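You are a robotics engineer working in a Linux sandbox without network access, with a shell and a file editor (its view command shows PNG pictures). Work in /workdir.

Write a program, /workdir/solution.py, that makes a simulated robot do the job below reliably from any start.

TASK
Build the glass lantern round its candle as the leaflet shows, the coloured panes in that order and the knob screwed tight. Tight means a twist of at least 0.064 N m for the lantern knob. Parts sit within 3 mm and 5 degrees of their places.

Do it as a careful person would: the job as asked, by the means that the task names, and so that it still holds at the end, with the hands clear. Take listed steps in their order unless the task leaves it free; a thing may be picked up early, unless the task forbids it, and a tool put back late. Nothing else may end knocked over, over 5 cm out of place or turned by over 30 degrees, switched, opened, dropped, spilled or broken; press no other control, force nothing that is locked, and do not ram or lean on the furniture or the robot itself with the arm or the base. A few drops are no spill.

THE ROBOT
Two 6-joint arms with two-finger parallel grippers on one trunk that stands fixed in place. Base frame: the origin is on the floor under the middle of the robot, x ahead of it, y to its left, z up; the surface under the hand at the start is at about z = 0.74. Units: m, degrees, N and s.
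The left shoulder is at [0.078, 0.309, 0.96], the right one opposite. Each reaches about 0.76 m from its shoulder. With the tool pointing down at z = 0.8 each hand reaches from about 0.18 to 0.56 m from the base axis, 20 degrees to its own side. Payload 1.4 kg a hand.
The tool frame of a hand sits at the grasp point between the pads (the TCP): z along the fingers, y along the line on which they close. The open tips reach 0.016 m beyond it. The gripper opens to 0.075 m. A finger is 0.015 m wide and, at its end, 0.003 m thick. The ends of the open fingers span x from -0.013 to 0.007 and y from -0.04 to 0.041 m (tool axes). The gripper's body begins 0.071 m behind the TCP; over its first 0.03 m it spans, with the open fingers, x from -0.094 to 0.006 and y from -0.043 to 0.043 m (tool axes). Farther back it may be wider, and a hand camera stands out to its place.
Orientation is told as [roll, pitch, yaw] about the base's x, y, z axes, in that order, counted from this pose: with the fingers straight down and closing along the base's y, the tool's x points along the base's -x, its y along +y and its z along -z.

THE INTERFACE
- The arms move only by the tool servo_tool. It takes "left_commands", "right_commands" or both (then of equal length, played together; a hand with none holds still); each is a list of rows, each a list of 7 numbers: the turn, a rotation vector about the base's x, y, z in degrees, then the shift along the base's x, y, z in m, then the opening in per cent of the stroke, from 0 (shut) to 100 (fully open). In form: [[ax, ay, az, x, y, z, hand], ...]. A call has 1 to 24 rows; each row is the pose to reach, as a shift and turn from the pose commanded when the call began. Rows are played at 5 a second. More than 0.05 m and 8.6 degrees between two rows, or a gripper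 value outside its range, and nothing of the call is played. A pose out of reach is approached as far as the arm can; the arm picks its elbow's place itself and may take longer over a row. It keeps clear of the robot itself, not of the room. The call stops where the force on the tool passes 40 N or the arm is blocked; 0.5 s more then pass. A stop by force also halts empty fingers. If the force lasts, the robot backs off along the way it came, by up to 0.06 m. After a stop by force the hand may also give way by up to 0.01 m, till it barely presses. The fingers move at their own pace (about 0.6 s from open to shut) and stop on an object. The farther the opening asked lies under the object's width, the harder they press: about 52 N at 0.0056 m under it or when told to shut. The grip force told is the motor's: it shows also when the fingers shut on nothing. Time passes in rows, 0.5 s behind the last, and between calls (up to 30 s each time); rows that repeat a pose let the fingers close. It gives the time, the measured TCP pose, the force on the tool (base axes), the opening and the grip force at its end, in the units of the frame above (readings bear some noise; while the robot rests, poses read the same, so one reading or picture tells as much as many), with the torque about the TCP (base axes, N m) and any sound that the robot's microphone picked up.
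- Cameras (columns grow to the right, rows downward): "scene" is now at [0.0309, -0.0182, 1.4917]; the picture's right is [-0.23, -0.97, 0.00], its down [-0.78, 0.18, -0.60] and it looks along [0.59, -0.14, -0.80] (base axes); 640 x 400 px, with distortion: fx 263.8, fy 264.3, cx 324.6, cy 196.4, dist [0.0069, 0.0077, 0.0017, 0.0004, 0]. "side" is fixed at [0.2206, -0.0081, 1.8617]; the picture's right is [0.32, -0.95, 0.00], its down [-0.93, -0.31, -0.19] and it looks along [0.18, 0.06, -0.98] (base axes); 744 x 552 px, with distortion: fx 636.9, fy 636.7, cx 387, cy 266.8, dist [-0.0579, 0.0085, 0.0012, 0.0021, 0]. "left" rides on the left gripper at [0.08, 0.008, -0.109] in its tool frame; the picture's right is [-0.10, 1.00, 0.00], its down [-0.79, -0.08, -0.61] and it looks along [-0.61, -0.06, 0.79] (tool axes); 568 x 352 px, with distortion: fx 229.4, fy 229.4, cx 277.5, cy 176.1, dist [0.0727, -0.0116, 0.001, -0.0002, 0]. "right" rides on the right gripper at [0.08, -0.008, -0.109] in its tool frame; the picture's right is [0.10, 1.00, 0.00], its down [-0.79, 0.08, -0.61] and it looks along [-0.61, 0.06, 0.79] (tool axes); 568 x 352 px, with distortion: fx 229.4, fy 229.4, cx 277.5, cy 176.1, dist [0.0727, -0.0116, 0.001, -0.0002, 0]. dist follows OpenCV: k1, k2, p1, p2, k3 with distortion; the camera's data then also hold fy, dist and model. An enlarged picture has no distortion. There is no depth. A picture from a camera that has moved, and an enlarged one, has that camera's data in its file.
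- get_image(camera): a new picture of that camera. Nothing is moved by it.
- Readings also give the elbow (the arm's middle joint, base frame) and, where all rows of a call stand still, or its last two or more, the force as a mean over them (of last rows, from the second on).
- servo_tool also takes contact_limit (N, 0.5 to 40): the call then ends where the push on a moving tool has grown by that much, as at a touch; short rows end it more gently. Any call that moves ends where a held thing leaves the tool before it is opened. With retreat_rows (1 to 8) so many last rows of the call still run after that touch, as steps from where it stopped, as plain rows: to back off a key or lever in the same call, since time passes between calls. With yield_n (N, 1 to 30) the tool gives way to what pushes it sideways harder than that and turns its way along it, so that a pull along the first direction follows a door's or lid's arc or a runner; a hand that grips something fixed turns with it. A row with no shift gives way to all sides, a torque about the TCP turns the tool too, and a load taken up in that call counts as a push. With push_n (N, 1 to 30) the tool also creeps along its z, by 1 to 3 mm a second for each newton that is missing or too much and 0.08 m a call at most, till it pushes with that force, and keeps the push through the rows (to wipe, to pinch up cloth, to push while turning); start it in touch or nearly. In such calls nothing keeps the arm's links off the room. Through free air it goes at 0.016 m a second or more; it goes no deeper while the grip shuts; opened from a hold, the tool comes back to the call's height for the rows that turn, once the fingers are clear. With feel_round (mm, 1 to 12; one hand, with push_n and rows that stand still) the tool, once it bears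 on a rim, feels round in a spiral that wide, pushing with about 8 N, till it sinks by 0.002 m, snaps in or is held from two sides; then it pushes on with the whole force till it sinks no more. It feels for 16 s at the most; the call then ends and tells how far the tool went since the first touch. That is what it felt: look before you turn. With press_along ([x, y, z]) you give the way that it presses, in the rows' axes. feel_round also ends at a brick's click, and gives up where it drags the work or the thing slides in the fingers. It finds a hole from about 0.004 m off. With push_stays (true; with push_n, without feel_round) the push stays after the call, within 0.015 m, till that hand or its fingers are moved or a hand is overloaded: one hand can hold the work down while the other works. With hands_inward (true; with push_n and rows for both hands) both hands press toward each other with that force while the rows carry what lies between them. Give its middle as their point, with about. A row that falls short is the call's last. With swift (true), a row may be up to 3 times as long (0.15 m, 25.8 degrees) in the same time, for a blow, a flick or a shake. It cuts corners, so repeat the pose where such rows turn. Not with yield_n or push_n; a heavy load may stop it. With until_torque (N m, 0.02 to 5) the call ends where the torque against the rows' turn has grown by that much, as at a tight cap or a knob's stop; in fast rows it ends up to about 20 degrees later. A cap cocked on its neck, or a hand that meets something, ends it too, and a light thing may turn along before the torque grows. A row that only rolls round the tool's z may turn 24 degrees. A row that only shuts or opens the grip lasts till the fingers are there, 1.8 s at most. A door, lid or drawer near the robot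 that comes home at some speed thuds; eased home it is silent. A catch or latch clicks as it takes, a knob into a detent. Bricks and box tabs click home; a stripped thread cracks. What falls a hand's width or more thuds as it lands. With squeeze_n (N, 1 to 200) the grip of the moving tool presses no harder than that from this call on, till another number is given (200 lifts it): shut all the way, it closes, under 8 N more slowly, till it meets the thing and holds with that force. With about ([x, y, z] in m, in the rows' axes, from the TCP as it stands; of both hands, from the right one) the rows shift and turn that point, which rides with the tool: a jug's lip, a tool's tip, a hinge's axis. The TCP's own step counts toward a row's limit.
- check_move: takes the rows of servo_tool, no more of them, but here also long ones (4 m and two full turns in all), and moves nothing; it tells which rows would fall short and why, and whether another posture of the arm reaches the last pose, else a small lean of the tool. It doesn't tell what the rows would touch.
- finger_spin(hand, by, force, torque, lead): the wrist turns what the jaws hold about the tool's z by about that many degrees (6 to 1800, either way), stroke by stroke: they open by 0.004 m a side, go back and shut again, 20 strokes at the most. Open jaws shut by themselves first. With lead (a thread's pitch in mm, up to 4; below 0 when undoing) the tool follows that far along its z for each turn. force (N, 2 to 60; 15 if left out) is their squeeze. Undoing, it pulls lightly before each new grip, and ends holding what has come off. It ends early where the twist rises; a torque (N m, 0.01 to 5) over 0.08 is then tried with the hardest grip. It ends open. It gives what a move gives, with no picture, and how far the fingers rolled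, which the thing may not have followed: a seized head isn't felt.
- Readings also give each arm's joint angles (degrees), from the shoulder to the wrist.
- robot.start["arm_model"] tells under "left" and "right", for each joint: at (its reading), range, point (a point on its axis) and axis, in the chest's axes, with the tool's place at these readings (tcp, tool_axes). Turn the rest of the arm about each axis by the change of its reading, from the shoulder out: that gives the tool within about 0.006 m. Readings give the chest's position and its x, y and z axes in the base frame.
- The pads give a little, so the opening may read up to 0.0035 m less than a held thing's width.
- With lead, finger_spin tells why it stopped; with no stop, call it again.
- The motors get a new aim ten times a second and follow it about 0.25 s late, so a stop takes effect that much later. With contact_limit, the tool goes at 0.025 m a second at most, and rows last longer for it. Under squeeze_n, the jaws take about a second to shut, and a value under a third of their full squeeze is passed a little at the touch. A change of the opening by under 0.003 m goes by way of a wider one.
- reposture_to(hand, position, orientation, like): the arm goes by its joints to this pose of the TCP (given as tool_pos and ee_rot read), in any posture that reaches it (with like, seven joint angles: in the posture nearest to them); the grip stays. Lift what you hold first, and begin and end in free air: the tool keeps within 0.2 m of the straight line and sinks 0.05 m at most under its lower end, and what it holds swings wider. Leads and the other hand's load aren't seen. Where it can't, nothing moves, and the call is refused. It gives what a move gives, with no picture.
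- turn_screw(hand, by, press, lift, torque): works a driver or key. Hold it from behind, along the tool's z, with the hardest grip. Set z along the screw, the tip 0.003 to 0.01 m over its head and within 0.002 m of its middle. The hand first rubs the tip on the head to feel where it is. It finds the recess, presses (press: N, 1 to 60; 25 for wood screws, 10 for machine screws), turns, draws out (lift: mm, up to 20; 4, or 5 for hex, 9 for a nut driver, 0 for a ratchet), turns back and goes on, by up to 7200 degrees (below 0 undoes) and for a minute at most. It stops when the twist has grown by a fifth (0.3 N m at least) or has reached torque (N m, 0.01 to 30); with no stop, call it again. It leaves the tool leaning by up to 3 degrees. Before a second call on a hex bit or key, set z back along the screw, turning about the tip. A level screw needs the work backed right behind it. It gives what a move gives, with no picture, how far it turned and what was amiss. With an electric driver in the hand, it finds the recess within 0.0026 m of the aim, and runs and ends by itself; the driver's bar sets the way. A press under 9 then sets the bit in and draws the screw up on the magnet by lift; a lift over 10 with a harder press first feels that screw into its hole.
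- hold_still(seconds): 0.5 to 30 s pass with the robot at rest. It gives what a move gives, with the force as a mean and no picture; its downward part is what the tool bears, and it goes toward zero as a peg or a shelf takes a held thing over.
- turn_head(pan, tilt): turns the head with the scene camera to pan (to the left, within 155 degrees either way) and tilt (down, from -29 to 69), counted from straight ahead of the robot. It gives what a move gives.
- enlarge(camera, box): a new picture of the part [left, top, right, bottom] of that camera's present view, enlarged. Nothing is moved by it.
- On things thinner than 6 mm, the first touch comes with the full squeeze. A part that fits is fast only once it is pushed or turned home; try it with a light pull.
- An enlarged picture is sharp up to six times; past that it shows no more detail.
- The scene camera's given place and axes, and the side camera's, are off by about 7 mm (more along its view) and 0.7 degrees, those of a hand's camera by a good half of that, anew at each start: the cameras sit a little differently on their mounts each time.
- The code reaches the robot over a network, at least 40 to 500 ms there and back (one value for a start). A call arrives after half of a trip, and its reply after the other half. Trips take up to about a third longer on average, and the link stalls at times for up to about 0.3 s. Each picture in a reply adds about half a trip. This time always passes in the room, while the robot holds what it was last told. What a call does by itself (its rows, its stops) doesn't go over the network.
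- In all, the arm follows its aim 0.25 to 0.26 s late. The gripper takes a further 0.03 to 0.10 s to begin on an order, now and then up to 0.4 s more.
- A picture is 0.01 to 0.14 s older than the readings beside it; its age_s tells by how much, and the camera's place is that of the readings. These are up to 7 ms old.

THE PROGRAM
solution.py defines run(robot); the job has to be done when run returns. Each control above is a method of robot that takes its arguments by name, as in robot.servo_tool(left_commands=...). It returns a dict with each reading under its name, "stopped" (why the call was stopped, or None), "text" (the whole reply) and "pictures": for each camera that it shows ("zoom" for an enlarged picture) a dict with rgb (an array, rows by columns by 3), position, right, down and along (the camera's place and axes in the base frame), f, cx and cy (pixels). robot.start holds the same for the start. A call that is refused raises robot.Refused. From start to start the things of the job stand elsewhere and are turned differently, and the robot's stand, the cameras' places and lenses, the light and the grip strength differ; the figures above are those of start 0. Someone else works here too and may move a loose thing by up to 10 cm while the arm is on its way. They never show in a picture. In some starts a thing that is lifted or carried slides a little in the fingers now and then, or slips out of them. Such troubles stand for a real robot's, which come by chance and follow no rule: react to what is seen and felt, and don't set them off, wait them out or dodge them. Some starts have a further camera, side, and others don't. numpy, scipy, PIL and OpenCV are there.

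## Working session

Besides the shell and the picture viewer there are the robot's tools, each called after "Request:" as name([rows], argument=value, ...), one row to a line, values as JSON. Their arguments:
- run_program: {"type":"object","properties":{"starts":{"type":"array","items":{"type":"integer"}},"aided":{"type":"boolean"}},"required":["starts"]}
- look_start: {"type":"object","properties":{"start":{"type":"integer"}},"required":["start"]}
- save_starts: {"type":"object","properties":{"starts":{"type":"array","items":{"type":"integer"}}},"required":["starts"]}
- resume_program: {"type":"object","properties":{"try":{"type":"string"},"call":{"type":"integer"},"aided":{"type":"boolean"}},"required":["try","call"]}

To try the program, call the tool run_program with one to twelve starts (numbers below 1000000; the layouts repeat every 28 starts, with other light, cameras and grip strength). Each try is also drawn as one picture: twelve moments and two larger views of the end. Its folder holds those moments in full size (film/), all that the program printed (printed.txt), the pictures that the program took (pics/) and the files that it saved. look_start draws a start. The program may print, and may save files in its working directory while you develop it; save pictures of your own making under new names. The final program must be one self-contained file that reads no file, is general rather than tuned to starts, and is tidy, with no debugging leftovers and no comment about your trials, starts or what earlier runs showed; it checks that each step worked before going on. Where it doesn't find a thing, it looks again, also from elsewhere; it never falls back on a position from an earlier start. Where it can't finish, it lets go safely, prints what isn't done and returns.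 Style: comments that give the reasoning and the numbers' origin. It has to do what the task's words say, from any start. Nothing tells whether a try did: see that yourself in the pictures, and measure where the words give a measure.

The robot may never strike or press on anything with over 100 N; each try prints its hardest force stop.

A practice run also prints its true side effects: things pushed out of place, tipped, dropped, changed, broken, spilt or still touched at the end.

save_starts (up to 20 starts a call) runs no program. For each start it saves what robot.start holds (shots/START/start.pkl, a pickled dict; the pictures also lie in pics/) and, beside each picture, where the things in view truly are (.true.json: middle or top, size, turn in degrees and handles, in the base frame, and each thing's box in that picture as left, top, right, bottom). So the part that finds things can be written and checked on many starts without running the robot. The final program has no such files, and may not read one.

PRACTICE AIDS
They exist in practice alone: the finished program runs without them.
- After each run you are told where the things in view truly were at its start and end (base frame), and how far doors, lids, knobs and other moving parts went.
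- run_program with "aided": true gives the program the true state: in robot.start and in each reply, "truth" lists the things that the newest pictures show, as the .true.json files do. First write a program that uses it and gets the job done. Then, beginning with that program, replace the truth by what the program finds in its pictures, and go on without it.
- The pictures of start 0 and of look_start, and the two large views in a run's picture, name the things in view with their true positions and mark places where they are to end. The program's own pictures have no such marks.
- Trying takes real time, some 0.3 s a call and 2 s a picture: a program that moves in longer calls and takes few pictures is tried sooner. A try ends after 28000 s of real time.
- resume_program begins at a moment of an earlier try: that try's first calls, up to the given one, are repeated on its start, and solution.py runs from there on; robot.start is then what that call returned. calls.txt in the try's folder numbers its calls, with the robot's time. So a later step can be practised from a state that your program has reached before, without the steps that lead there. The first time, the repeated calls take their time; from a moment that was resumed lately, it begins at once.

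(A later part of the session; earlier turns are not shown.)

```bash
cd /workdir; cat src/60_scene*
```

```text
# ---------------------------------------------------------------- the scene

class Thing(Frame):
    def __init__(self, belief, name, shape, sockets=()):
        super().__init__(belief, None, np.eye(4), np.zeros(6))
        self.name, self.shape = name, shape
        self.known = False
        self.rattle = spread(2, 3)    # how far a nudge moves it on its parent
        count = shape.symmetry or 24
        self.turns = np.array([placed(0, 0, 0, 2 * np.pi * k / count) for k in range(count)])
        self.sockets = np.reshape(sockets, (-1, 3)) * MM    # where other parts enter it

    @property
    def hull(self):
        return apply(self.pose, self.shape.hull)

    def rides_on(self, arm):
        return self.parent is arm or isinstance(self.parent, Thing) and self.parent.rides_on(arm)

    def slide(self, degrees, mm):
        """Covariance of turning about the upright, and of shifting along the room's axes, so much."""
        root = adjoint(pose(self.pose[:3, :3].T)) * spread((0, 0, degrees), mm)
        return root @ root.T

    def unsettle(self, degrees, mm):
        """Allows that it has turned and slid on its level so much."""
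        self.loosen(self.slide(degrees, (mm, mm, 0)))

    def suppose_at(self, T, eye):
        """Starts from a rough pose on the table. What has fallen may be tipped
        otherwise, and lie higher or lower along the line of sight from eye."""
        self.reset(T, spread(0.05, 0.1))
        self.unsettle(3, max(3, self.shape.radius / 14 / MM))    # about the steps of sweep()
        if eye is not None:
            ray = apply(inv(T), eye) - self.shape.middle
            root = np.c_[adjoint(pose(p=self.shape.middle)) * spread(8, 1), np.r_[0, 0, 0, 15 * MM * ray / norm(ray)]]
            self.loosen(root @ root.T)

    def likest(self, T, other):
        """Of the poses that look like T, the one nearest to the other."""
        return max(T @ self.turns, key=lambda turned: (turned * other)[:3, :3].sum())

    def jolt(self):
        """Covariance of what a slide in the fingers or a nudge may do to its pose."""
        if isinstance(self.parent, Arm):
            root = adjoint(inv(self.value) @ pose(p=PAD)) * spread((1, 4, 1), (3, 0.7, 3))
            return root @ root.T + self.slide(0, (0, 0, 8))
        return np.diag(self.rattle ** 2) if self.parent else self.slide(4, (5, 5, 0))


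def way_out(start, scale, clearance, random):
    """The end of a 5 cm leg that gains room fastest, if start is tight: the hand strays by up to 10 mm."""
    room = clearance(start[None])[0]
    if room > 20 * MM:
        return start
    legs = random.normal(size=(300, len(start)))
    legs *= 50 * MM / norm(legs, axis=1)[:, None] / scale
    gains = np.min([(clearance(start + share * legs) - room) / share ** 0.5 for share in (0.25, 0.5, 1)], 0)
    return start + legs[gains.argmax()] * (gains.max() > 0)


def shortest_way(start, goal, scale, clearance, margin, random):
    """A few straight legs from start to goal, or None. scale turns the coordinates into
    metres. The way keeps margin clear, except where it leaves and nears its two ends."""
    ends = np.array([start, goal])
    at_ends = clearance(ends) - 2 * MM

    def spare(points):
        away = norm((points[:, None] - ends) * scale, axis=2)
        return clearance(points) - np.minimum(margin, (at_ends + 0.08 * away).min(1))

    def free(a, b):
        return spare(np.linspace(a, b, int(norm((b - a) * scale) / (10 * MM)) + 2)).min() >= 0

    if free(start, goal):
        return ends
    count = 500
    nodes = start + random.uniform(-0.1, 1.1, (count, 1)).clip(0, 1) * (goal - start)
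    nodes += random.normal(size=nodes.shape) * random.uniform(0.005, 0.12, (count, 1)) / scale
    nodes = np.r_[ends, nodes[spare(nodes) > 3 * MM][:120]]
    lengths = norm((nodes[:, None] - nodes) * scale, axis=2) + 0.03    # a corner costs 3 cm
    checked = set()
    for _ in range(700):
        before = dijkstra(lengths, indices=1, return_predecessors=True)[1]
        if before[0] < 0:
            break
        way = [0]
        while way[-1] != 1:
            way.append(before[way[-1]])
        for leg in zip(way, way[1:]):
            if leg not in checked and not free(*nodes[list(leg)]):
                lengths[leg] = lengths[leg[::-1]] = np.inf
                break
            checked.add(leg)
        else:
            return nodes[way]
    return None


class Scene:
    """The robot and the things round it: seeing them, and moving clear of them."""

    SEEN = 0.5    # a fit of the right thing has 0.6 to 0.95 of its samples on edges
    SURE = 0.63   # which it doesn't reach when it is taken to lie otherwise than it does
    JOINT_SCALE = np.array([0.5, 0.4, 0.35, 0.25, 0.2, 0.12])    # metres moved per radian

    def __init__(self, robot):
        self.robot, self.belief = robot, Belief()
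        self.random = np.random.default_rng(0)
        self.lenses = robot.start["pictures"]
        self.arms = {hand: Arm(robot, self.belief, hand) for hand in SIDE}
        self.arms["right"].other, self.arms["left"].other = self.arms["left"], self.arms["right"]
        self.cameras = {hand: arm.camera for hand, arm in self.arms.items()}
        self.cameras["scene"] = Frame(self.belief, None, camera_pose(self.lenses["scene"]),
                                      spread(0.7, (7, 7, 10)))
        self.trunk = trunk_shape()
        self.leaflet = Thing(self.belief, "leaflet", leaflet_shape())

    @property
    def things(self):
        return [thing for thing in self.belief.unknowns if isinstance(thing, Thing) and thing.known]

    # ------------------------------------------------------------ seeing

    def blinds(self, but=None, without=None):
        """A function that tells which points in the room are hidden from an eye.
        The glass is so dark that only other glass shows well through it."""
        solids = [(thing.shape, inv(thing.pose), 0.7 * MM) for thing in self.things
                  if thing is not but and not (but and but.shape.glass and thing.shape.glass)]
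        arms = [arm for arm in self.arms.values() if arm is not without]
        solids += [(finger_shape(arm.width), inv(arm.pose), 1.5 * MM) for arm in arms]
        balls = np.concatenate([link_balls(arm.frames(arm.joints)) for arm in arms]) * [1, 1, 1, 1.2]

        def hidden(eye, points):
            rays, centres = points - eye, balls[:, :3] - eye
            nearest = (rays @ centres.T / (rays ** 2).sum(1)[:, None]).clip(0, 1)
            through = norm(nearest[..., None] * rays[:, None] - centres, axis=2) < balls[:, 3]
            result = (through & (norm(centres, axis=1) > 30 * MM)).any(1)    # not its own housing
            for shape, into, grow in solids:
                result |= shape.hides(apply(into, eye), apply(into, points), grow)
            return result

        return hidden

    def picture(self, camera, focus, border=5 * MM):
        """An enlarged picture of the points in focus; None if they are out of view."""
        lens, points = self.lenses[camera], apply(inv(self.cameras[camera].pose), focus)
        points = points[points[:, 2] > 0.5 * norm(points, axis=1)]
        if not len(points):
            return None
        size = np.array(lens["rgb"].shape[1::-1])
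        flat = points[:, :2] / points[:, 2:]
        bulge = 1 + lens.get("dist", [0])[0] * (flat ** 2).sum(1, keepdims=True)
        pixels = flat * bulge * lens["f"] + [lens["cx"], lens["cy"]]
        scale = lens["f"] / points[:, 2].mean()
        low, high = np.clip([pixels.min(0) - border * scale, pixels.max(0) + border * scale], 0, size)
        if (high - low).min() < 4:
            return None
        # At most six times, and at most 4 pixels a millimetre: beyond, edges look rounded.
        half = size / 2 * np.clip(max(*(high - low + 4) / size, scale * MM / 4), 1 / 6, 1)
        middle = np.clip((low + high) / 2, half, size - half)
        box = np.rint(np.r_[middle - half, middle + half]).astype(int).tolist()
        return View(self.robot.enlarge(camera=camera, box=box)["pictures"]["zoom"])

    def try_fit(self, camera, view, thing, extra=0):
        frame, hidden = self.cameras[camera], self.blinds(thing)
        T = frame.pose
        return fit(thing.shape, view, inv(T) @ thing.pose, thing.doubt(frame) + extra,
                   lambda points: hidden(T[:3, 3], apply(T, points)), self.random)

    def look(self, camera, things, focus=None):
        """Measures the things in one picture. Returns for each True, False
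        (it isn't where it should be) or None (that place doesn't show)."""
        frame = self.cameras[camera]
        doubt = np.sqrt(np.trace(things[0].doubt(frame)[3:, 3:]))
        focus = np.concatenate([thing.hull for thing in things]) if focus is None else focus
        view = self.picture(camera, focus, 5 * MM + 1.5 * doubt)
        verdicts = []
        for thing in things:
            result = view and self.try_fit(camera, view, thing)
            if result and result.quality < 0.96:
                # It may have moved since it was last seen. That is believed if it
                # mends a good share of the samples that found no edge.
                moved = self.try_fit(camera, view, thing, thing.jolt())
                gain = min(0.08, 0.35 * (1 - result.quality)) + 4 / len(result.good)
                if moved and moved.quality > max(0.7, result.quality + gain):
                    thing.loosen(thing.jolt())
                    result = moved
            seen = result and bool(result.quality > self.SEEN)
            verdicts.append(seen if seen or (result and len(result.good) > 40) else None)
            if verdicts[-1]:
                thing.observe(frame, result.pose, result.information)
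        return verdicts

    def overview(self):
        """Finds the blue table and the leaflet on it."""
        whole = self.picture("scene", block_shape(800, 1100, 270).hull + [0.55, 0, TABLE])
        blue = cv2.morphologyEx(whole.mask("table").astype(np.uint8), cv2.MORPH_OPEN, np.ones((3, 3)))
        contours = cv2.findContours(blue, cv2.RETR_EXTERNAL, cv2.CHAIN_APPROX_SIMPLE)[0]
        if not contours:
            raise Trouble("no table in sight")
        largest = max(map(cv2.contourArea, contours))    # what stands on it may cut it in pieces
        pixels = np.concatenate([c[:, 0] for c in contours if cv2.contourArea(c) > 0.03 * largest])
        head = self.cameras["scene"].pose
        rays = np.c_[(pixels - whole.centre) / whole.f, np.ones(len(pixels))] @ head[:3, :3].T
        outline = head[:3, 3] + rays * (TABLE - head[2, 3]) / rays[:, 2:]
        self.table = cv2.boxPoints(cv2.minAreaRect(outline[:, :2].astype(np.float32)))
        # The leaflet is only kept clear of, so a rough place will do.
        for T in sweep(self.leaflet.shape, whole, head, [np.eye(4)], whole.mask("pale"), self.on_table)[:1]:
            self.leaflet.value, self.leaflet.known = T, True

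    def on_table(self, points):
        """How far inside the table's rim the points are."""
        sides = np.roll(self.table, -1, 0) - self.table
        inward = sides[:, ::-1] * [-1, 1] / norm(sides, axis=1)[:, None]
        return ((points[..., None, :2] - self.table) * inward).sum(-1).min(-1)

    def identify(self, thing, camera, candidates, least, eye=None):
        """Gives the thing that one of the rough poses at which it fits best, if that is over least."""
        options = [(0, None, None)]
        for T in candidates:
            thing.suppose_at(T, eye)
            view = self.picture(camera, thing.hull, 25 * MM)
            result = view and self.try_fit(camera, view, thing)
            if result:    # among so many places, some 17 samples will fit by chance
                options.append((result.quality - 17 / len(result.good), T, result))
            if eye is None and options[-1][0] > self.SURE:
                break
        merit, T, result = best_of(options)
        thing.known = merit > least
        if thing.known:
            thing.suppose_at(T, eye)
            thing.observe(self.cameras[camera], result.pose, result.information)
        return thing.known

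    def find(self, thing, camera, least=SEEN, fallen=False, beyond=0):
        """Searches the table for a thing, and so far beyond its rim."""
        thing.value, thing.known, thing.parent = thing.pose, False, None
        diagonals = np.linspace(self.table, np.roll(self.table, 2, 0), 9).reshape(-1, 2)
        view = self.picture(camera, np.insert(diagonals, 2, TABLE, 1), 20 * MM + beyond)
        if view is None:
            return False
        T = self.cameras[camera].pose
        wanted = view.mask(thing.shape.colour).astype(np.uint8)
        # What has fallen lies at any slant, and maybe on the base or a holder, which are under 30 mm high.
        rests = [shifted(thing.shape.slanted(degrees), 20 * MM * UP) for degrees in np.linspace(0, 180, 9)]
        for known in self.things:
            if known.parent is not thing and known.hull[:, 2].max() > TABLE + 30 * MM * fallen:
                outline = view.pixels(apply(inv(T), known.hull)).astype(np.int32)
                cv2.fillConvexPoly(wanted, cv2.convexHull(outline), 0)
        candidates = sweep(thing.shape, view, T, rests if fallen else [np.eye(4)], wanted,
                           lambda spots: self.on_table(spots) + beyond)
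        return self.identify(thing, camera, [thing.likest(candidate, thing.pose) for candidate in candidates],
                             least, T[:3, 3] if fallen else None)

    # ------------------------------------------------------------ moving

    def gaps(self, arm, postures, opening, load=None, alone=False):
        """For each posture, the least gap to anything else: of the arm's links, and of its fingers with
        the points of a load (in the tool's frame); alone, as if the other arm were out of the way."""
        frames = arm.frames(postures)
        links = link_balls(frames) + [0, 0, 0, 5 * MM]    # their corners stand out of the balls
        balls = [links, carried(frames[-1], finger_balls(opening))]
        if load is not None:
            balls.append(carried(frames[-1], np.c_[load, np.zeros(len(load))]))
        balls = np.concatenate(balls, 1)
        gaps = balls[..., 2] - TABLE
        solids = [(thing.shape, thing.pose) for thing in self.things if not thing.rides_on(arm)]
        for shape, T in solids + [(self.trunk, placed(0, 0, TABLE))]:
            near = norm(balls[..., :3] - apply(T, shape.middle), axis=-1) < shape.radius + balls[..., 3] + 0.06
            if near.any():
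                gaps[near] = np.minimum(gaps[near], shape.distance(apply(inv(T), balls[near][:, :3])))
        if not alone:
            other = arm.other
            frames = other.frames(other.joints)
            theirs = np.r_[link_balls(frames), carried(frames[-1], finger_balls(other.width)[::3])]
            apart = norm(balls[:, ::2, None, :3] - theirs[:, :3], axis=-1) - theirs[:, 3]
            # 25 mm more between the arms, or the robot's own guard would stop the move.
            gaps[:, ::2] = np.minimum(gaps[:, ::2], apart.min(-1) - 25 * MM)
        return np.stack([some.min(1) for some in np.split(gaps - balls[..., 3], [links.shape[1]], 1)], 1)

    def clearance(self, arm, postures, opening, load=None):
        """The least of the gaps; a joint's end counts like an obstacle, at 4 mm a degree."""
        return np.fmin(self.gaps(arm, postures, opening, load).min(1), (arm.room(postures) / DEG + 3) * 4 * MM)

    def travel(self, arm, posture):
        arm.order(posture)
        load = arm.load and apply(arm.load.value, arm.load.shape.hull)

        def clearance(postures):
            return self.clearance(arm, postures, max(arm.width, arm.opening), load)

        ends = [way_out(end, self.JOINT_SCALE, clearance, self.random) for end in (arm.joints, posture)]
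        for margin in np.array([25, 20, 15, 10, 6, 6]) * MM:
            way = shortest_way(*ends, self.JOINT_SCALE, clearance, margin, self.random)
            if way is not None:
                arm.forget_spot()
                arm.follow([*way, posture])
                arm.learn(posture, 0.7)
                return
        raise Trouble(f"no clear way for the {arm.hand} arm")

    def park(self, arm):
        """Folds the arm out to its own side, where it hides nothing from the head."""
        posture = np.array([60 * SIDE[arm.hand], -15, 10, -25, 0, 0]) * DEG
        if norm(arm.joints - posture) > 10 * DEG:
            self.travel(arm, posture)
        if not arm.in_step:
            arm.get_in_step()

    def park_all(self, arms):
        for arm in arms:
            with suppress(Trouble):    # the other arm may have to go first
                self.park(arm)
        for arm in arms:
            self.park(arm)

    def viewpoints(self, arm, focus, margin):
        """Clear postures in which the hand's camera has the point before it, past
        the fingertips, and where the camera then is."""
        postures = self.random.uniform([-45, -30, -45, -110, -50, -70], [45, 60, 60, -10, 50, 70],
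                                       (20000, 6)) * DEG
        postures[:, 0] += np.arctan2(*(focus - shoulder(arm.hand))[1::-1])
        cameras = arm.frames(postures)[-1] @ arm.camera.value
        x, y, z = np.einsum("nij,ni->jn", cameras[:, :3, :3], focus - cameras[:, :3, 3])
        fitting = np.flatnonzero((np.abs(z - 0.27) < 0.1) & (np.abs(x) < 0.4 * z)
                                 & (np.abs(y + 0.42 * z) < 0.12 * z))[:200]
        fitting = fitting[self.clearance(arm, postures[fitting], STROKE) > margin]
        return postures[fitting], cameras[fitting, :3, 3]

    def watch(self, arm, points, doubts, slack):
        """Puts a hand where its camera tells most about the points. doubts are their
        covariances, and slack takes an error into units of what is allowed."""
        hidden = self.blinds(without=arm)
        postures, eyes = self.viewpoints(arm, points.mean(0), 30 * MM)
        merits = []
        for posture, eye in zip(postures, eyes):
            rays = (points - eye) / norm(points - eye, axis=1)[:, None]
            # A picture places a point to about 0.2 mm across the line of sight.
            told = (np.eye(3) - rays[:, None] * rays[..., None]) / (0.2 * MM) ** 2
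            gain = (doubts - inv(inv(doubts) + told))[~hidden(eye, points - 15 * MM * rays)].sum(0)
            merits.append(np.trace(slack @ gain @ slack.T) / (1 + 0.05 * norm(posture - arm.joints))
                          / (1 + norm(points.mean(0) - eye)))
        for k in np.argsort(merits)[:-4:-1]:
            with suppress(Trouble):    # there may be no way to the best one
                if merits[k]:
                    self.travel(arm, postures[k])
                    return True
        return False

    def calibrate(self, arm, thing):
        """Looks at one thing from postures as unlike as can be, which tells the joints' errors apart."""
        used = []
        for margin in (60 * MM, 35 * MM, 35 * MM):
            postures, _ = self.viewpoints(arm, thing.hull.mean(0), margin)
            if len(postures):
                unlike = norm(postures[:, None] - used, axis=2).min(1) if used else -norm(postures[:, 4:], axis=1)
                used.append(postures[unlike.argmax()])
                self.travel(arm, used[-1])
                self.look(arm.hand, [thing])
```

```bash
cd /workdir; cat src/70_kit* src/80_plan*
```

```text
# ---------------------------------------------------------------- the kit

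IN_SLOT = spread((2, 0.2, 0.5), (1, 0.5, 0.3))    # how loosely a pane stands in its holder


def grip_at(spot, tilt):
    """The tool's pose on a part, with the pads at the spot (mm) and the fingers tilted from upright (degrees)."""
    return pose(turn([0, -tilt * DEG, 0]) @ TOOL_DOWN, np.array(spot) * MM) @ pose(p=-PAD)


class Part(Thing):
    """A thing that the hands move. Sizes go in as mm.

    width    between the fingers
    weight   in N, from how far the arm sags under it
    spots    where the pads may go, the best first
    marks    where it enters its sockets (x, y), and depth how far
    slack    how far it may be off and still enter: turns in degrees, shifts
    short    how high over its seat it is let go, because the fingers get no lower
    """

    def __init__(self, belief, name, shape, width, weight, spots, depth=0, slack=(2, (0.9, 0.9, 2)),
                 marks=((0, 0),), sockets=(), short=0):
        super().__init__(belief, name, shape, sockets)
        self.width, self.opening, self.weight = width * MM, (width + 18) * MM, weight
        self.marks, self.depth, self.short = at_height(marks, 0), depth * MM, short * MM
        self.slack = spread(*slack) * [1, 1, 1 if shape.symmetry else 10, 1, 1, 1]
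        choices = np.array([(*spot, tilt) for spot in spots for tilt in range(0, 81, 5)])
        self.grips = np.array([grip_at(spot, tilt) for *spot, tilt in choices])
        # At a tilt of 15 degrees the hand's camera sees most; a low grip outlasts a slide.
        self.merits = 1 - np.abs(choices - [*spots[0], 15]) @ [2 * MM, 0, 12 * MM, 0.15 * DEG]
        self.home = None                # the parent and the pose that it was taken from
        self.host = self.seat = None    # the thing that it goes into, and its pose there
        self.seated = False

    @property
    def held(self):
        return isinstance(self.parent, Arm)

    @property
    def on_host(self):
        return self.host is not None and self.parent is self.host

    @property
    def target(self):
        return self.host.pose @ self.seat

    def rests(self):
        """The ways in which it can be picked off the table: standing, or fallen on its side."""
        lying = pose(turn([0, 90 * DEG, 0]), (-self.shape.middle[2], 0, self.width / 2))
        return [np.eye(4)] * (self.shape.symmetry == 0 or self.width > 25 * MM) + [lying]


class Kit(Scene):
    """The lantern's parts, and finding them."""

    def __init__(self, robot):
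        super().__init__(robot)
        belief, corners = self.belief, rectangle(PITCH)
        self.post_holder = Thing(belief, "post holder", block_shape(210, 52, 24),
                                 [(x, 0, 24) for x in (-81, -27, 27, 81)])
        self.pane_holder = Thing(belief, "pane holder", block_shape(170, 120, 28),
                                 [(x, y, 28) for y in (-47, 47) for x in (-60, -20, 20, 60)])
        # The base is taken by the wall between its recess and one of its sides.
        self.base = Part(belief, "base", base_shape(), 51.5, 1, [(0, 50, 24), (0, -50, 24)],
                         sockets=[(x, y, BASE_TOP) for x, y in [(0, 0), *corners]])
        self.cup = Part(belief, "cup", cup_shape(), 47, 0.6, [(0, 0, 24)], 16, sockets=[(0, 0, 32)], short=6)
        self.candle = Part(belief, "candle", candle_shape(), 38, 0.7, [(0, 0, 48)], 27.5, (2, (1.3, 1.3, 2)))
        grooves = [(x, y, POST_TOP) for x, y in ((8, 0), (0, 8), (-8, 0), (0, -8))]
        self.posts = [Part(belief, f"post {k + 1}", post_shape(), 20, 0.4, [(0, 0, 112)], TENON,
                           (1.5, (0.9, 0.9, 2)), sockets=grooves + [(0, 0, POST_TOP + 10)]) for k in range(4)]
        self.panes = [Part(belief, colour + " pane", pane_shape(colour), PANE[1], 0.9,
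                           [(0, 0, 95), (20, 0, 103), (30, 0, 108), (20, 0, 114)], 125,
                           ((1.2, 0.8, 0.5), (0.7, 0.5, 2)), [(-47, 0), (47, 0)])
                      for colour in ("blue", "green", "yellow", "red")]
        self.roof = Part(belief, "roof", roof_shape(), 33, 3, [(0, 0, 55)], 10, ((1, 1, 0.7), (1, 1, 2)),
                         corners, [(0, 0, STUD_TOP)])
        self.knob = Part(belief, "knob", knob_shape(), 28, 0.7, [(0, 0, 16)], STUD_TOP - CHIMNEY_TOP,
                         (2, (0.7, 0.7, 2)))
        for part in self.parts:
            part.host = self.roof if part is self.knob else self.base
        for part, z in ((self.cup, 10), (self.candle, 14.5), (self.roof, 151), (self.knob, CHIMNEY_TOP)):
            part.seat = placed(0, 0, z * MM)
        for post, pane in zip(self.posts, self.panes):    # they lean, but their feet stay
            post.rattle, pane.rattle = spread(3, (0.5, 0.5, 0.2)), spread((2.5, 0.5, 1), (1.5, 1, 0.5))

    @property
    def parts(self):
        """In the leaflet's order."""
        return [self.cup, self.candle, *self.posts, *self.panes, self.roof, self.knob]

    def search(self, thing, rests=(np.eye(4),)):
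        """Finds a thing with the head, else with each hand from over the table, else on the tables beside it."""
        if self.find(thing, "scene", rests):
            return
        for arm, x in product(self.arms.values(), (0.5, 0.35)):
            focus = np.array([x, self.table[:, 1].mean() + 0.15 * SIDE[arm.hand], TABLE + 0.1])
            postures, eyes = self.viewpoints(arm, focus, 60 * MM)
            if len(postures) and not arm.load:
                self.travel(arm, postures[eyes[:, 2].argmax()])
                found = self.find(thing, arm.hand, rests)
                self.park(arm)
                if found:
                    return
        if not self.find(thing, "scene", rests, beyond=0.2):
            raise Trouble(f"the {thing.name} is not to be seen")

    def review(self):
        """Checks that what stands loose on the table is still in its place. Returns what isn't."""
        loose = [thing for thing in (self.base, self.pane_holder, self.post_holder, *self.parts)
                 if thing.parent is None]
        known = [thing for thing in loose if thing.known]
        for thing, seen in zip(known, self.look("scene", known)):
            thing.known = seen or self.look("scene", [thing])[0] is not False
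        return [thing for thing in loose if not thing.known]

    def survey(self):
        """Finds everything, the large things first, so that they aren't taken for small ones."""
        self.park_all(self.arms.values())
        self.overview()
        for thing in (self.roof, self.base, self.pane_holder, self.post_holder):
            self.search(thing)
        for k, (post, pane) in enumerate(zip(self.posts, self.panes)):
            post.parent, pane.parent = self.post_holder, self.pane_holder
            post.reset(placed(post.parent.sockets[k, 0], 0, 9 * MM), spread((0.3, 0.3, 2), 0.5))
            pane.reset(placed(pane.parent.sockets[k, 0], 0, 8 * MM, 90 * DEG), IN_SLOT)
            post.known = pane.known = True
        for thing in (self.candle, self.cup, self.knob):
            self.search(thing)
        self.read_colours()
        for arm in self.arms.values():
            self.calibrate(arm, self.base)
            self.park(arm)

    def read_colours(self):
        """Gives each pane the slot whose upper part shows most of its colour."""
        self.look("scene", self.panes)
        view = self.picture("scene", np.concatenate([pane.hull for pane in self.panes]))
        face = np.mgrid[-45:46:5, 0:1, 70:120:5].reshape(3, -1).T * MM
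        slots = [view.index(view.pixels(apply(inv(self.cameras["scene"].pose) @ pane.pose, face)))
                 for pane in self.panes]
        votes = np.array([[view.mask(pane.shape.colour)[slot].mean() for slot in slots] for pane in self.panes])
        order = max(permutations(range(4)), key=lambda order: votes[range(4), order].sum())
        for pane, T in zip(self.panes, [self.panes[k].value for k in order]):
            pane.reset(T, IN_SLOT)


# ---------------------------------------------------------------- planning
# A hand keeps its tilt from taking a part to seating it, and reaches little at the
# height of the posts' tops. "Ease" is 1 with room all round and under 0 where it can't.

EASY = 0.65
SPOT_SCALE = np.array([1, 1, 0.1])    # of x, y and yaw: the base's corners go 0.1 m per radian
# Of links and fingers in the grip, before it and lifted. Only the grip is met to a millimetre.
AMPLE_GAPS = np.array([[14, 3.5], [14, 12], [14, 12]]) * MM
HEADROOM = 38 * MM                    # over a socket's mouth, for the hops


def stand_off(tool):
    """Where the open fingers are clear of the part that they hold at that pose."""
    return shifted(tool @ pose(p=(0, 0, -20 * MM)), 40 * MM * UP)


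def standing(spots):
    """Poses on the table for rows of x, y and yaw."""
    spots = np.asarray(spots)
    T = np.tile(placed(0, 0, TABLE), (len(spots), 1, 1))
    T[:, :3, :3], T[:, :2, 3] = Rotation.from_rotvec(np.outer(spots[:, 2], UP)).as_matrix(), spots[:, :2]
    return T


def spot_of(thing):
    return np.r_[thing.pose[:2, 3], heading(thing.pose)]


class Planner(Kit):
    @contextmanager
    def supposing(self):
        """Inside, the things may be put anywhere in thought."""
        real = [(thing, dict(vars(thing))) for thing in self.things]
        yield
        for thing, state in real:
            vars(thing).update(state)

    def ease(self, arm, tools, opening, lift):
        """How well the hand gets to each of the tool poses, and from there lift higher."""
        postures = arm.posture(np.stack([tools, stand_off(tools), shifted(tools, UP * lift)], -3))
        ease = np.minimum(arm.room(postures).min(-1) / (15 * DEG), 1)
        reached = ease > 0
        if reached.any():
            gaps = self.gaps(arm, postures[reached].reshape(-1, 6), opening, alone=True).reshape(-1, 3, 2)
            share = ((gaps - [0, 1 * MM]) / AMPLE_GAPS).min((1, 2))
            ease[reached] *= np.sign(share) * np.abs(share).clip(0, 1) ** 0.5
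        return ease

    def setting_ease(self, arm, part, grips, T=None):
        """The ease of setting the part in its seat, or down at T, for each of its turns and each grip."""
        if T is not None:
            return self.ease(arm, (T @ part.turns)[:, None] @ grips, part.opening, HEADROOM)
        tools = (shifted(part.target, part.short * UP) @ part.turns)[:, None] @ grips
        ease = self.ease(arm, tools, part.opening, part.depth + HEADROOM)
        if part is self.knob:    # it must go on clockwise from there, by 60 degrees or better 120
            onward = np.minimum.accumulate([np.roll(ease, k, 0) for k in range(9)])
            ease = np.where(onward[4] > 0, onward[4:].clip(0).mean(0), -1)
        return ease

    def best_turn(self, arm, tools, ease):
        """Among equally easy tool poses, the one with the straightest wrist."""
        return np.argmax(ease - 0.05 * np.nan_to_num(norm(arm.posture(tools)[:, 4:], axis=1)))

    def plan(self, part, T=None):
        """The ease, arm and grip with which the part is best taken to its seat, or to T."""
        options = []
        for arm in self.arms.values():
            tools = (part.pose @ part.turns)[:, None] @ part.grips
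            take = self.ease(arm, tools, part.opening, 50 * MM)
            both = take.max(0)
            can = both > 0
            both[can] = np.minimum(both[can], self.setting_ease(arm, part, part.grips[can], T).max(0))
            g = np.argmax(both * part.merits)
            grip = part.turns[self.best_turn(arm, tools[:, g], take[:, g])] @ part.grips[g]
            options.append((both[g] * part.merits[g], arm, grip))
        return best_of(options)

    def share_out_corners(self):
        """The far corners come first, so that no hand has to reach over a standing
        post, and each gets the post that is best taken there."""
        seats = [placed(x * MM, y * MM, (BASE_TOP - TENON) * MM) for x, y in rectangle(PITCH)]
        hand = min(SIDE, key=lambda hand: norm(self.post_holder.pose[:3, 3] - shoulder(hand)))
        seats.sort(key=lambda seat: -norm((self.base.pose @ seat)[:3, 3] - shoulder(hand)))
        for k, seat in enumerate(seats):
            for post in self.posts[k:]:
                post.seat = seat
            self.posts[k:] = sorted(self.posts[k:], key=lambda post: -self.plan(post)[0])

    def share_out_sides(self, first):
        """The base looks alike from all four sides, so the leaflet's ring may begin at any."""
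        for pane in self.panes:
            side = first + PANES_FROM_ABOVE.index(pane.shape.colour)
            pane.seat = placed(0, 0, 0, side * np.pi / 2) @ placed(0, PITCH / 2 * MM, BASE_TOP * MM)

    def build_in_thought(self, parts, least):
        """Seats the parts in turn and gives the ease of the hardest, if that is over least."""
        ease = 1
        for part in parts:
            if ease > least:
                ease = min(ease, self.plan(part)[0])
            part.parent, part.value = part.host, part.seat
        return ease

    def best_ring(self, least=0):
        """The ease of the hardest pane, and the side where the ring begins for that."""
        options = []
        for first in range(4):
            with self.supposing():
                self.share_out_sides(first)
                options.append((self.build_in_thought(self.panes, least), first))
            least = max(least, options[-1][0])
        return best_of(options)

    def outlook(self, T, least):
        """The ease of the hardest of the large parts with the base at T, if that is over least."""
        with self.supposing():
            self.base.value, self.knob.known = T, False
            self.build_in_thought(self.parts[:6], 1)
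            ease = self.best_ring(least)[0]
            return min(ease, self.plan(self.roof)[0]) if ease > least else ease

    def elbow_room(self, part, spots, others):
        """The gap between the part at each of the spots and each of the other things."""
        rim = carried(standing(spots), part.shape.hull[part.shape.hull[:, 2] < 8 * MM] * [1, 1, 0] + 8 * MM * UP)
        gaps = [thing.shape.distance(apply(inv(thing.pose), rim)) for thing in others]
        return np.min(gaps + [self.on_table(rim) + 10 * MM], 2)

    def stations(self, movable):
        """Ways along which the base can slide, first to where a hand best reaches over all its
        sides; each with those of the movable things that stand in it."""
        steps = np.mgrid[-26:5, -16:19, -10:11].reshape(3, -1).T * 10 * MM
        steps = steps[np.argsort(norm(steps, axis=1))]
        spots = spot_of(self.base) + steps / SPOT_SCALE
        fixed = [thing for thing in self.things if thing.parent is None and thing not in [self.base, *movable]]
        gaps = self.elbow_room(self.base, spots, fixed).min(0)
        free = gaps >= min(6 * MM, gaps[0])
        spots, tree = spots[free], KDTree(steps[free])
        met = self.elbow_room(self.base, spots, movable)[:-1] < 10 * MM
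        toll = 1 + (12 * MM / gaps[free].clip(3 * MM)) ** 2 + 3 * met.sum(0)
        graph = tree.sparse_distance_matrix(tree, 18 * MM, output_type="coo_matrix").multiply(toll)
        lengths, before = dijkstra(graph, indices=0, return_predecessors=True)
        arm = min(self.arms.values(), key=lambda arm: norm(self.pane_holder.pose[:3, 3] - shoulder(arm.hand)))
        room = np.full(len(spots), 20 * DEG)
        grips = [grip_at((20, 0, 103), tilt) for tilt in range(30, 71, 10)]    # a few middling ones do for ranking
        for pane in self.panes:
            tools = standing(spots)[:, None, None] @ (pane.seat @ pane.turns)[:, None] @ grips
            both = [arm.room(arm.posture(shifted(tools, UP * z))) for z in (0, pane.depth + HEADROOM)]
            room = np.minimum(room, np.min(both, 0).max((1, 2)))
        merit = room - 0.5 * norm(spots[:, :2] - shoulder(arm.hand)[:2], axis=1) - 0.3 * lengths
        for _ in range(40):
            way = [merit.argmax()]
            if np.isfinite(merit.max()):
                while way[0]:
                    way.insert(0, before[way[0]])
                yield spots[way], [thing for thing, hit in zip(movable, met[:, way].any(1)) if hit]
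            merit[norm((spots - spots[way[-1]]) * SPOT_SCALE, axis=1) < 22 * MM] = -np.inf

    def handle(self, way):
        """The ease, arm and grip with which the base is best drawn along the way."""
        base, options = self.base, []
        upright = base.grips[:, 2, 2] < -np.cos(36 * DEG)    # else no finger fits in the recess
        grips = (base.turns[:, None] @ base.grips[upright]).reshape(-1, 4, 4)
        with self.supposing():
            base.known = False
            for arm in self.arms.values():
                tools = standing([*way[::3], way[-1]])[:, None] @ grips
                ease = self.ease(arm, tools, base.opening, HOP).min(0)
                ease *= np.tile(base.merits[upright], len(base.turns))
                g = self.best_turn(arm, base.pose @ grips, ease)
                options.append((ease[g], arm, grips[g]))
        return best_of(options)

    def can_slide(self, way, met):
        with self.supposing():
            for part in met:
                ease, part.value = self.plan_aside(part, way)
                if ease < EASY / 2:
                    return False
            return self.handle(way)[0] > EASY / 3

    def plan_station(self, enough):
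        """The way along which the base is best moved, unless the ease is enough as it stands, and what must
        first get out of that way. A move has to gain a tenth, and as much again for each thing set aside."""
        best, choice = max(self.outlook(self.base.pose, 0), 0), (None, [])
        for way, met in self.stations([self.cup, self.candle, self.knob]) if best < enough else ():
            if best > EASY:
                break
            worth = 0.9 ** (1 + len(met))
            ease = worth * self.outlook(standing(way)[-1], best / worth)
            if ease > best and self.can_slide(way, met):
                best, choice = ease, (way, met)
        return choice

    def vacant(self, part, T):
        others = [thing for thing in self.things if thing.parent is None and thing is not part]
        return bool(self.elbow_room(part, [[*T[:2, 3], heading(T)]], others).min() > 3 * MM)

    def free_spots(self, part, way):
        """Poses on the table, off the base's way, where the part has room; near and roomy ones first."""
        spots = np.mgrid[0.25:0.62:0.02, -0.46:0.46:0.02, 0:1].reshape(3, -1).T + [0, 0, heading(part.pose)]
        others = [thing for thing in self.things if thing.parent is None and thing is not part]
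        gaps = self.elbow_room(part, spots, others).min(0)
        with self.supposing():
            for T in standing(way):
                self.base.value = T
                gaps = np.minimum(gaps, self.elbow_room(part, spots, [self.base])[0])
        order = np.argsort(norm(spots - spot_of(part), axis=1) - 8 * np.minimum(gaps, 45 * MM))
        return standing(spots[order[gaps[order] > 18 * MM]])

    def plan_aside(self, part, way):
        """The ease and the pose of a free spot to which the part can be taken now, and from
        which it can be taken to its seat in its turn, once the base has gone the way."""
        best = 0, None
        for T in self.free_spots(part, way):
            with self.supposing():
                self.base.value, part.value = standing(way)[-1], T
                self.build_in_thought(self.parts[:self.parts.index(part)], 1)
                later = self.plan(part)[0]
            if later > best[0]:
                best = best_of([best, (min(later, self.plan(part, T)[0]), T)])
            if best[0] > 0.8 * EASY:
                break
        return best
```

```bash
cd /workdir; cat src/90_job*
```

```text
# ---------------------------------------------------------------- the job

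TIGHT = 0.064    # N m, as the task says


class Job(Planner):

    # ------------------------------------------------------------ taking and setting down

    def check_place(self, arm, part):
        """Looks at a part that is to be taken. In its sockets too little of it
        may show; then they tell where it is."""
        if part.on_host and self.entered(part):
            self.sight(part, [arm.hand])
        elif not self.look(arm.hand, [part])[0]:
            raise Trouble(f"the {part.name} is not where it was")

    def close_in(self, arm, part, grip):
        """Gets the open fingers round the part. Someone may move it at any time, so the last act is a look."""
        slack = spread(3, (2.5, 2, 2.5))
        for count in range(7):
            self.check_place(arm, part)
            if norm(arm.miss(part.pose @ grip, np.eye(4), slack)[0]) < 1.2 + 0.2 * count:
                return
            arm.land(part.pose @ grip, np.eye(4), slack)
        raise Trouble(f"the fingers do not get round the {part.name}")

    def take(self, part, ease, arm, grip):
        if ease <= 0:
            raise Trouble(f"neither hand can take the {part.name} to its place")
        if not part.on_host:
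            part.home = part.parent, part.value
        self.park(arm.other)
        arm.opening = part.opening
        self.travel(arm, arm.posture(stand_off(part.pose @ grip)))
        part.unsettle(1, 1)
        self.check_place(arm, part)
        arm.glide(part.pose @ grip)
        self.close_in(arm, part, grip)
        arm.grip(0, squeeze_n=200)
        if not arm.holds(part):
            raise Trouble(f"the fingers missed the {part.name}")
        arm.load = part
        part.ride_on(arm)
        part.loosen(np.diag(spread(1, 1) ** 2))
        return arm

    def lift(self, arm, height):
        goal = shifted(arm.pose, height * UP)
        for _ in range(3):    # friction and the load take up part of the first try
            if goal[2, 3] - arm.pose[2, 3] > 12 * MM:
                arm.pursue(goal, 8 * MM)

    def lift_clear(self, arm, part):
        over_seat = norm((self.goal(part)[0] - part.pose)[:2, 3]) < 30 * MM
        self.lift(arm, part.depth + HOP - self.height(part) if over_seat else TABLE + 55 * MM - part.pose[2, 3])

    def carry(self, arm, part, T=None):
        """Takes the held part over its seat, or over T; returns that pose, turned as suits the hand best."""
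        for camera in ("scene", arm.hand):
            self.look(camera, [part])
        self.park(arm.other)
        grip = inv(part.value)
        # The fingers' clearance is judged 3 mm higher, since the grip is only that near to the plan.
        ease = self.setting_ease(arm, part, shifted(grip, 3 * MM * UP)[None], T)[:, 0]
        if ease.max() <= -0.1:
            raise Trouble(f"the {part.name} is held so that its place is out of reach")
        poses, height = (part.target @ part.turns, part.depth) if T is None else (T @ part.turns, 0)
        T = poses[self.best_turn(arm, poses @ grip, ease)]
        self.travel(arm, arm.posture(shifted(T, (height + HEADROOM - 5 * MM) * UP) @ grip))
        part.loosen(part.jolt() / 9)
        return T

    def lower(self, arm, part, T):
        """Lowers the part to T or until it stops. Each stall presses about 4 N harder."""
        stalls = 0
        while (before := (inv(T) @ part.pose)[2, 3]) > 2 * MM and stalls < 2:
            step = min(25 * MM, before + 2 * MM)
            arm.pursue(T @ placed(0, 0, before - step) @ inv(part.value))
            stalls += before - (inv(T) @ part.pose)[2, 3] < step / 3
        if before > 15 * MM:    # less may be an unseen slide in the fingers
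            raise Trouble(f"the {part.name} jams")

    def let_go(self, arm, part, host):
        arm.forget_spot()
        arm.glide(arm.pose)    # takes the strain off, or the hand would spring aside
        arm.load = None
        part.ride_on(host)
        arm.grip(part.opening)
        if host:    # it may sink the rest of the way, or stick
            sink = self.height(part) / 2
            part.value = part.value @ placed(0, 0, -sink)
            part.loosen(np.diag(spread(1, (1, 1, 1 + abs(sink) / MM)) ** 2))
        else:
            part.reset(standing([spot_of(part)])[0], spread(0.05, 0.1))
            part.unsettle(2, 3)
        arm.glide(stand_off(arm.pose))

    def put_down(self, arm, part, T):
        T = self.carry(arm, part, T)
        self.look(arm.hand, [part])
        self.lower(arm, part, T)
        self.let_go(arm, part, None)
        if not self.look(arm.hand, [part])[0]:
            raise Trouble(f"the {part.name} is not where it was put")

    # ------------------------------------------------------------ fitting a part

    def goal(self, part):
        """The part's seat as its sockets really stand, and the things that bear them."""
        T, mouths = part.target, part.marks + part.depth * UP
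        bearers = [part.host] + [other for other in self.parts if other.seated and other is not part]
        sockets = [(thing, point) for thing in bearers for point in apply(inv(T) @ thing.pose, thing.sockets)]
        guides, points = zip(*[min(sockets, key=lambda socket: norm(socket[1] - mouth)) for mouth in mouths])
        gaps = points - mouths
        yaw = np.cross(part.marks, gaps)[:, 2].sum() / ((part.marks ** 2).sum() + 1e-9)
        return T @ placed(*gaps.mean(0), yaw), list(guides)

    def height(self, part):
        return (inv(self.goal(part)[0]) @ part.pose)[2, 3]

    def entered(self, part):
        """Whether the part is in its sockets, however little."""
        T = inv(self.goal(part)[0]) @ part.pose
        return (norm(T[:2, 3]) < 10 * MM and T[2, 2] > np.cos(10 * DEG)
                and T[2, 3] < part.depth - min(3 * MM, part.depth / 6))

    def sits(self, part):
        """Whether the part is right down in all its sockets. These are measured to about 3 mm,
        and one that is missed leaves it 9 mm off or more. Posts and panes are judged by their
        feet: they may lean until the roof gathers them."""
        gaps = apply(inv(part.likest(part.target, part.pose)) @ part.pose, part.marks) - part.marks
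        return self.entered(part) and norm(gaps[:, :2], axis=1).max() < 8 * MM and gaps[:, 2].max() < 5 * MM

    def sight(self, part, cameras, strict=True):
        """Looks at the part and at what it goes into."""
        goal, guides = self.goal(part)
        things = list(dict.fromkeys([part.host.parent or part.host, *guides, part]))
        focus = np.r_[part.hull, apply(goal, part.shape.hull), part.host.hull]
        verdicts = np.array([self.look(camera, things, focus) for camera in cameras], object)
        for thing, seen in ((part.host, verdicts[:, :-1]), (part, verdicts[:, -1])):
            if strict and False in seen and True not in seen:
                raise Trouble(f"the {thing.name} is not where it should be")
        if strict and part.host is self.roof:
            self.check_roof(self.entered)

    def check_roof(self, test):
        """The knob takes on its thread at a touch, and lifts the roof if the hand then rises."""
        self.roof.seated = test(self.roof)
        if not self.roof.seated:
            raise Trouble("the roof has come off its pins")

    def measure(self, arm, part):
        """Looks at the held part and its sockets, with the other hand from further
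        places, until the doubt is well under the slack."""
        other = arm.other
        for count in range(3):
            self.sight(part, [arm.hand, "scene", other.hand])
            goal, guides = self.goal(part)
            to_tips = [goal[:3, :3] @ adjoint(pose(p=-tip))[3:] for tip in part.marks]
            doubts = np.array([A @ part.doubt(guide) @ A.T for A, guide in zip(to_tips, guides)])
            slack = goal[:3, :3].T / part.slack[3:, None]
            worst = np.sqrt(np.diagonal(slack @ doubts @ slack.T, 0, 1, 2).max())
            mouths = apply(goal, part.marks + part.depth * UP)
            if worst < 0.6 or count == 2 or not self.watch(other, mouths, doubts, slack):
                break

    def hover(self, arm, part, offset, slack, tries):
        """Lands the part at the offset from the mouths of its sockets until it is within slack, or touches."""
        def aim():
            return self.goal(part)[0] @ pose(p=offset + part.depth * UP), part.value, slack

        for count in range(tries):
            arm.land(*aim())
            if self.height(part) < part.depth + 0.3 * MM:
                return
            if norm(arm.miss(*aim())[0]) < 1.3 + count / tries:
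                self.sight(part, [arm.hand, "scene", arm.other.hand])
                if norm(arm.miss(*aim())[0]) < 1 + count / tries:
                    return

    def enter(self, arm, part):
        """Pecks at the sockets until the part goes in. A peck that misses presses with
        only 3 N, and shows as a part that has not sunk."""
        part.seat = inv(part.host.pose) @ self.carry(arm, part)
        part.host.unsettle(0.3, 0.5)
        self.sight(part, ["scene", arm.hand])
        # The first landing may be several millimetres out, so it stays well clear.
        self.hover(arm, part, (HEADROOM - HOP) * UP, part.slack * [4, 4, 4, 4, 4, 1.5], 4)
        for attempt in range(12):
            self.measure(arm, part)
            # Should the aim be off by a steady amount, later tries go round about it.
            aside = circle(5)[2 * attempt % 5] * part.slack[3:5] * (attempt > 1)
            self.hover(arm, part, np.r_[aside, 4 * MM], part.slack, 8)
            arm.dip(13 * MM, part.value)
            if self.height(part) < part.depth + 2 * MM:    # a slide in the fingers reads like that too
                part.loosen(part.jolt() / 36)
                self.sight(part, [arm.hand, "scene", arm.other.hand], strict=False)
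                if self.entered(part):
                    return
            arm.dip(-HOP, part.value)
            for thing in (part, *self.goal(part)[1]):
                thing.loosen(thing.jolt() / 100)
        raise Trouble(f"the {part.name} does not go in")

    def screw(self, arm, knob):
        """Turns the knob down stroke by stroke, with the hand swinging round it. The fingers are the
        torque limit: they slip at about 0.01 N m per newton of squeeze, so nothing is forced."""
        grip, facing = inv(knob.value), heading(knob.pose)
        grip[:3, 3] += apply(knob.grips[0], PAD) - apply(grip, PAD)    # undoes any slide

        def tools(yaws, press=0):
            return np.array([placed(*knob.pose[:3, 3] - press * UP, facing + yaw) @ grip for yaw in yaws])

        def reach(limit):
            yaws = np.linspace(0, limit, 16)
            postures = arm.posture(tools(yaws))
            clear = ((arm.room(postures) > min(8 * DEG, arm.room(postures[0]) / 2))
                     & (self.clearance(arm, postures, STROKE) > 3 * MM))
            return yaws[np.cumprod(clear[1:]).sum()]

        def swing(start, end, press=0):
            """Returns the twist that is felt at its end."""
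            arm.follow(arm.posture(tools(np.linspace(start, end, 30), press)), 24 * MM)
            return arm.reply[arm.hand + "_ft_torque"][2]

        def shut(squeeze):
            for _ in range(3):
                slack = spread(5, 3.5)
                if norm(arm.miss(tools([first])[0], np.eye(4), slack)[0]) > 1.5:
                    arm.land(tools([first])[0], np.eye(4), slack)
            arm.grip(0, squeeze_n=squeeze)
            if not arm.holds(knob):
                raise Trouble("the fingers missed the knob")

        self.park(arm.other)
        first, last = reach(75 * DEG), reach(-75 * DEG)
        arm.load = None
        knob.ride_on(self.roof)
        arm.forget_spot()
        arm.grip(0, squeeze_n=10)
        swing(0, last, 2 * MM)    # the thread takes before the fingers first open
        twists, squeeze = [0, 0], 10
        for _ in range(int(3600 * DEG / max(first - last, 30 * DEG))):    # it needs six turns
            arm.grip(knob.opening + 8 * MM)
            friction = abs(swing(last, first))    # the joints' own share of the reading
            arm.learn(arm.posture(tools([first])[0]), 0.5)
            self.roof.unsettle(1, 2)
            knob.loosen(np.diag(spread(0.3, (0.1, 0.1, 0.7)) ** 2))
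            self.sight(knob, [arm.hand, "scene"])
            if min(twists[-2:]) > 2 * TIGHT:
                swing(first, 0)
                if self.height(knob) > 2 * MM:
                    raise Trouble("the knob jams on its thread")
                return
            down = self.height(knob) < 0.45 * MM or max(twists[-2:]) > TIGHT
            squeeze = min(max(squeeze + 3 * (twists[-1] < 2 * TIGHT), 26), 40) if down else 10
            shut(squeeze)
            twists.append(swing(first, last, 2 * MM) - friction)
        raise Trouble("the knob does not get tight")

    def insert(self, arm, part):
        if not self.entered(part):
            self.enter(arm, part)
        part.seat = part.likest(part.seat, inv(part.host.pose) @ part.pose)
        if part is self.knob:
            self.screw(arm, part)
        else:
            self.lower(arm, part, shifted(part.target, part.short / 2 * UP))
        self.let_go(arm, part, part.host)
        part.host.unsettle(0.3, 0.5)
        self.sight(part, self.cameras)
        if not self.sits(part):
            raise Trouble(f"the {part.name} does not sit right")
        if part is self.knob:
            self.check_roof(self.sits)

    def put_back(self, arm, part):
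        """Returns the held part to where it was taken from, or else to a free spot."""
        host, T = part.home
        if host is None:
            spots = [T] * self.vacant(part, T) + [*self.free_spots(part, [spot_of(self.base)])]
            grip = inv(part.value)[None]
            self.put_down(arm, part, next((T for T in spots if self.setting_ease(arm, part, grip, T).max() > 0), T))
            return
        meant = part.host, part.seat, part.depth
        part.host, part.seat, part.depth = host, T, host.sockets[0, 2] - T[2, 3]
        try:
            self.insert(arm, part)
        finally:
            part.host, part.seat, part.depth = meant

    # ------------------------------------------------------------ making room

    def set_aside(self, part, way, least):
        """Moves the part to a better spot on the table, if there is one with more than the least ease."""
        ease, T = self.plan_aside(part, way)
        if ease > least:
            arm = self.take(part, *self.plan(part, T))
            self.lift(arm, 35 * MM)
            self.put_down(arm, part, T)
        return ease > least

    def shift_base(self, way):
        """Draws the base along the way, lifting a little so as not to add to its friction."""
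        base = self.base
        arm = self.take(base, *self.handle(way))
        smooth = (np.r_[way[2:], way[-1:]] + way[1:] + way[:-1]) / 3
        for k, T in enumerate(standing([*smooth, *[way[-1]] * 6])):
            if k > len(smooth) and norm((T - base.pose)[:2, 3]) < 3 * MM:
                break
            arm.pursue(shifted(T, 1 * MM * UP) @ inv(base.value), 4 * MM)
            base.loosen(np.diag(spread(1, 1) ** 2))
            if self.look(arm.hand, [base])[0] is False:
                raise Trouble("the base does not follow the hand")
        self.let_go(arm, base, None)
        if not any([self.look(camera, [base])[0] for camera in (arm.hand, "scene")]):
            raise Trouble("the base is not where it was put")

    def make_room(self):
        """Moves the empty base to where the hands reach over all its sides."""
        self.share_out_corners()
        self.share_out_sides(0)
        for enough in (EASY, EASY / 2, EASY / 2):    # a move may end worse than planned
            way, met = self.plan_station(enough)
            if way is None or not all(self.set_aside(part, way, 0) for part in met):
                return
            self.shift_base(way)
            self.share_out_corners()

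    def fetch_nearer(self, part):
        """Sets a loose part elsewhere if it would be hard to fit from where it stands when its turn comes."""
        with self.supposing():
            self.build_in_thought(self.parts[:self.parts.index(part)], 1)
            ease = self.plan(part)[0]
        if part.parent is None and part not in self.posts and ease < EASY / 3:
            self.set_aside(part, [spot_of(self.base)], max(2 * ease, 0))

    # ------------------------------------------------------------ when things go wrong

    def draw_back(self, arm):
        """Takes the hand out of whatever it was doing."""
        part = arm.load
        if part is self.base:
            self.let_go(arm, part, None)
        elif part:
            self.lift_clear(arm, part)
        elif arm.pose[2, 3] < TABLE + 0.3:
            arm.forget_spot()
            arm.glide(arm.pose)
            arm.grip(arm.opening or arm.width + 18 * MM)
            for T in (stand_off(arm.pose), shifted(stand_off(arm.pose), 50 * MM * UP)):
                if arm.room(arm.posture(T)) > 0 and self.clearance(arm, arm.joints[None], arm.opening) < 30 * MM:
                    arm.glide(T)

    def locate(self, part):
        """Finds a part that has been handled: where it was last seen, fallen back, in its seat, or anywhere."""
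        places = [(part.parent, part.value)] if part.known else []
        for k, (parent, T) in enumerate(places + [part.home, (part.host, part.seat)]):
            part.parent, part.known = parent, True
            part.reset(T, spread(0.5, 0.5))
            part.loosen(part.jolt())
            if self.look("scene", [part])[0]:
                if k < len(places) or parent is None or norm((inv(T) @ part.value)[:2, 3]) < 4 * MM:
                    return
        self.search(part, part.rests())

    def recover(self):
        """Gets the hands clear and finds out anew how things stand."""
        for arm in self.arms.values():
            if arm.load and not arm.holds(arm.load):
                arm.load.ride_on(None)
                arm.load.known, arm.load = arm.load is self.base, None
            self.draw_back(arm)
        lost = self.review()
        for thing in lost:    # before the arms sweep past it, if it shows
            if thing not in self.posts + self.panes:
                self.find(thing, "scene")
        # A hand with a part makes way only if it must: what falls off the table is gone.
        self.park_all([arm for arm in self.arms.values() if not (arm.load and all(thing.known for thing in lost))])
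        lost = self.review()
        handled = [part for part in self.parts if part.home and not part.seated and not part.held]
        for thing in lost:
            if thing not in handled:
                self.search(thing)
        for part in handled:
            self.locate(part)
            part.seated = part is not self.knob and self.sits(part)

    def free_hands(self, but=()):
        for arm in self.arms.values():
            if arm.load and arm.load not in but:
                self.put_back(arm, arm.load)

    # ------------------------------------------------------------ the steps

    def fit_part(self, part):
        if self.review():
            raise Trouble("something has been moved")
        if not part.held:
            if part is self.cup and part.parent is None:
                self.make_room()
            if part is self.posts[0]:    # the posts may bar the way to it
                self.fetch_nearer(self.knob)
            if part is self.panes[0] and part.parent is not self.base:
                self.share_out_sides(self.best_ring()[1])
            self.fetch_nearer(part)
            arm = self.take(part, *self.plan(part))
            if part is not self.knob or not self.entered(part):    # on its thread it would lift the roof
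                self.lift_clear(arm, part)
        self.insert(part.parent, part)
        part.seated = True

    @property
    def undone(self):
        return [part for part in self.parts if not part.seated]

    def persist(self):
        """Fits part after part, and tries again where that fails. After two tries with one grip, it takes
        another. The cup is always put back, since the base can only be moved while it is empty."""
        setbacks, shaken = Counter(), False
        while self.undone:
            part = self.undone[0]
            try:
                if shaken:
                    self.recover()
                    self.free_hands(but=[due for due in self.undone[:1] if setbacks[due] % 2 and due is not self.cup])
                else:
                    self.fit_part(part)
                shaken = False
            except self.mishaps as trouble:
                print(f"At the {part.name}: {trouble}.")
                setbacks[part], shaken = setbacks[part] + 1, True
                part.merits *= self.random.uniform(0.95, 1.05, len(part.merits))
                if setbacks[part] == 10:
                    raise Trouble(f"the {part.name} could not be fitted") from trouble

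    def build(self):
        self.mishaps = Trouble, self.robot.Refused
        try:
            try:
                self.survey()
            except self.mishaps:
                self.survey()
            self.persist()
        except self.mishaps as trouble:
            print(f"Giving up: {trouble}.")
            with suppress(*self.mishaps):
                if any(arm.load for arm in self.arms.values()):
                    self.recover()
                    self.free_hands()
        for arm in self.arms.values():
            with suppress(*self.mishaps):
                self.draw_back(arm)
        with suppress(*self.mishaps):
            self.park_all(self.arms.values())
        names = ", ".join(part.name for part in self.undone)
        print(f"Not fitted: {names}." if names else "The lantern is built and its knob is tight.")


def run(robot):
    Job(robot).build()
```

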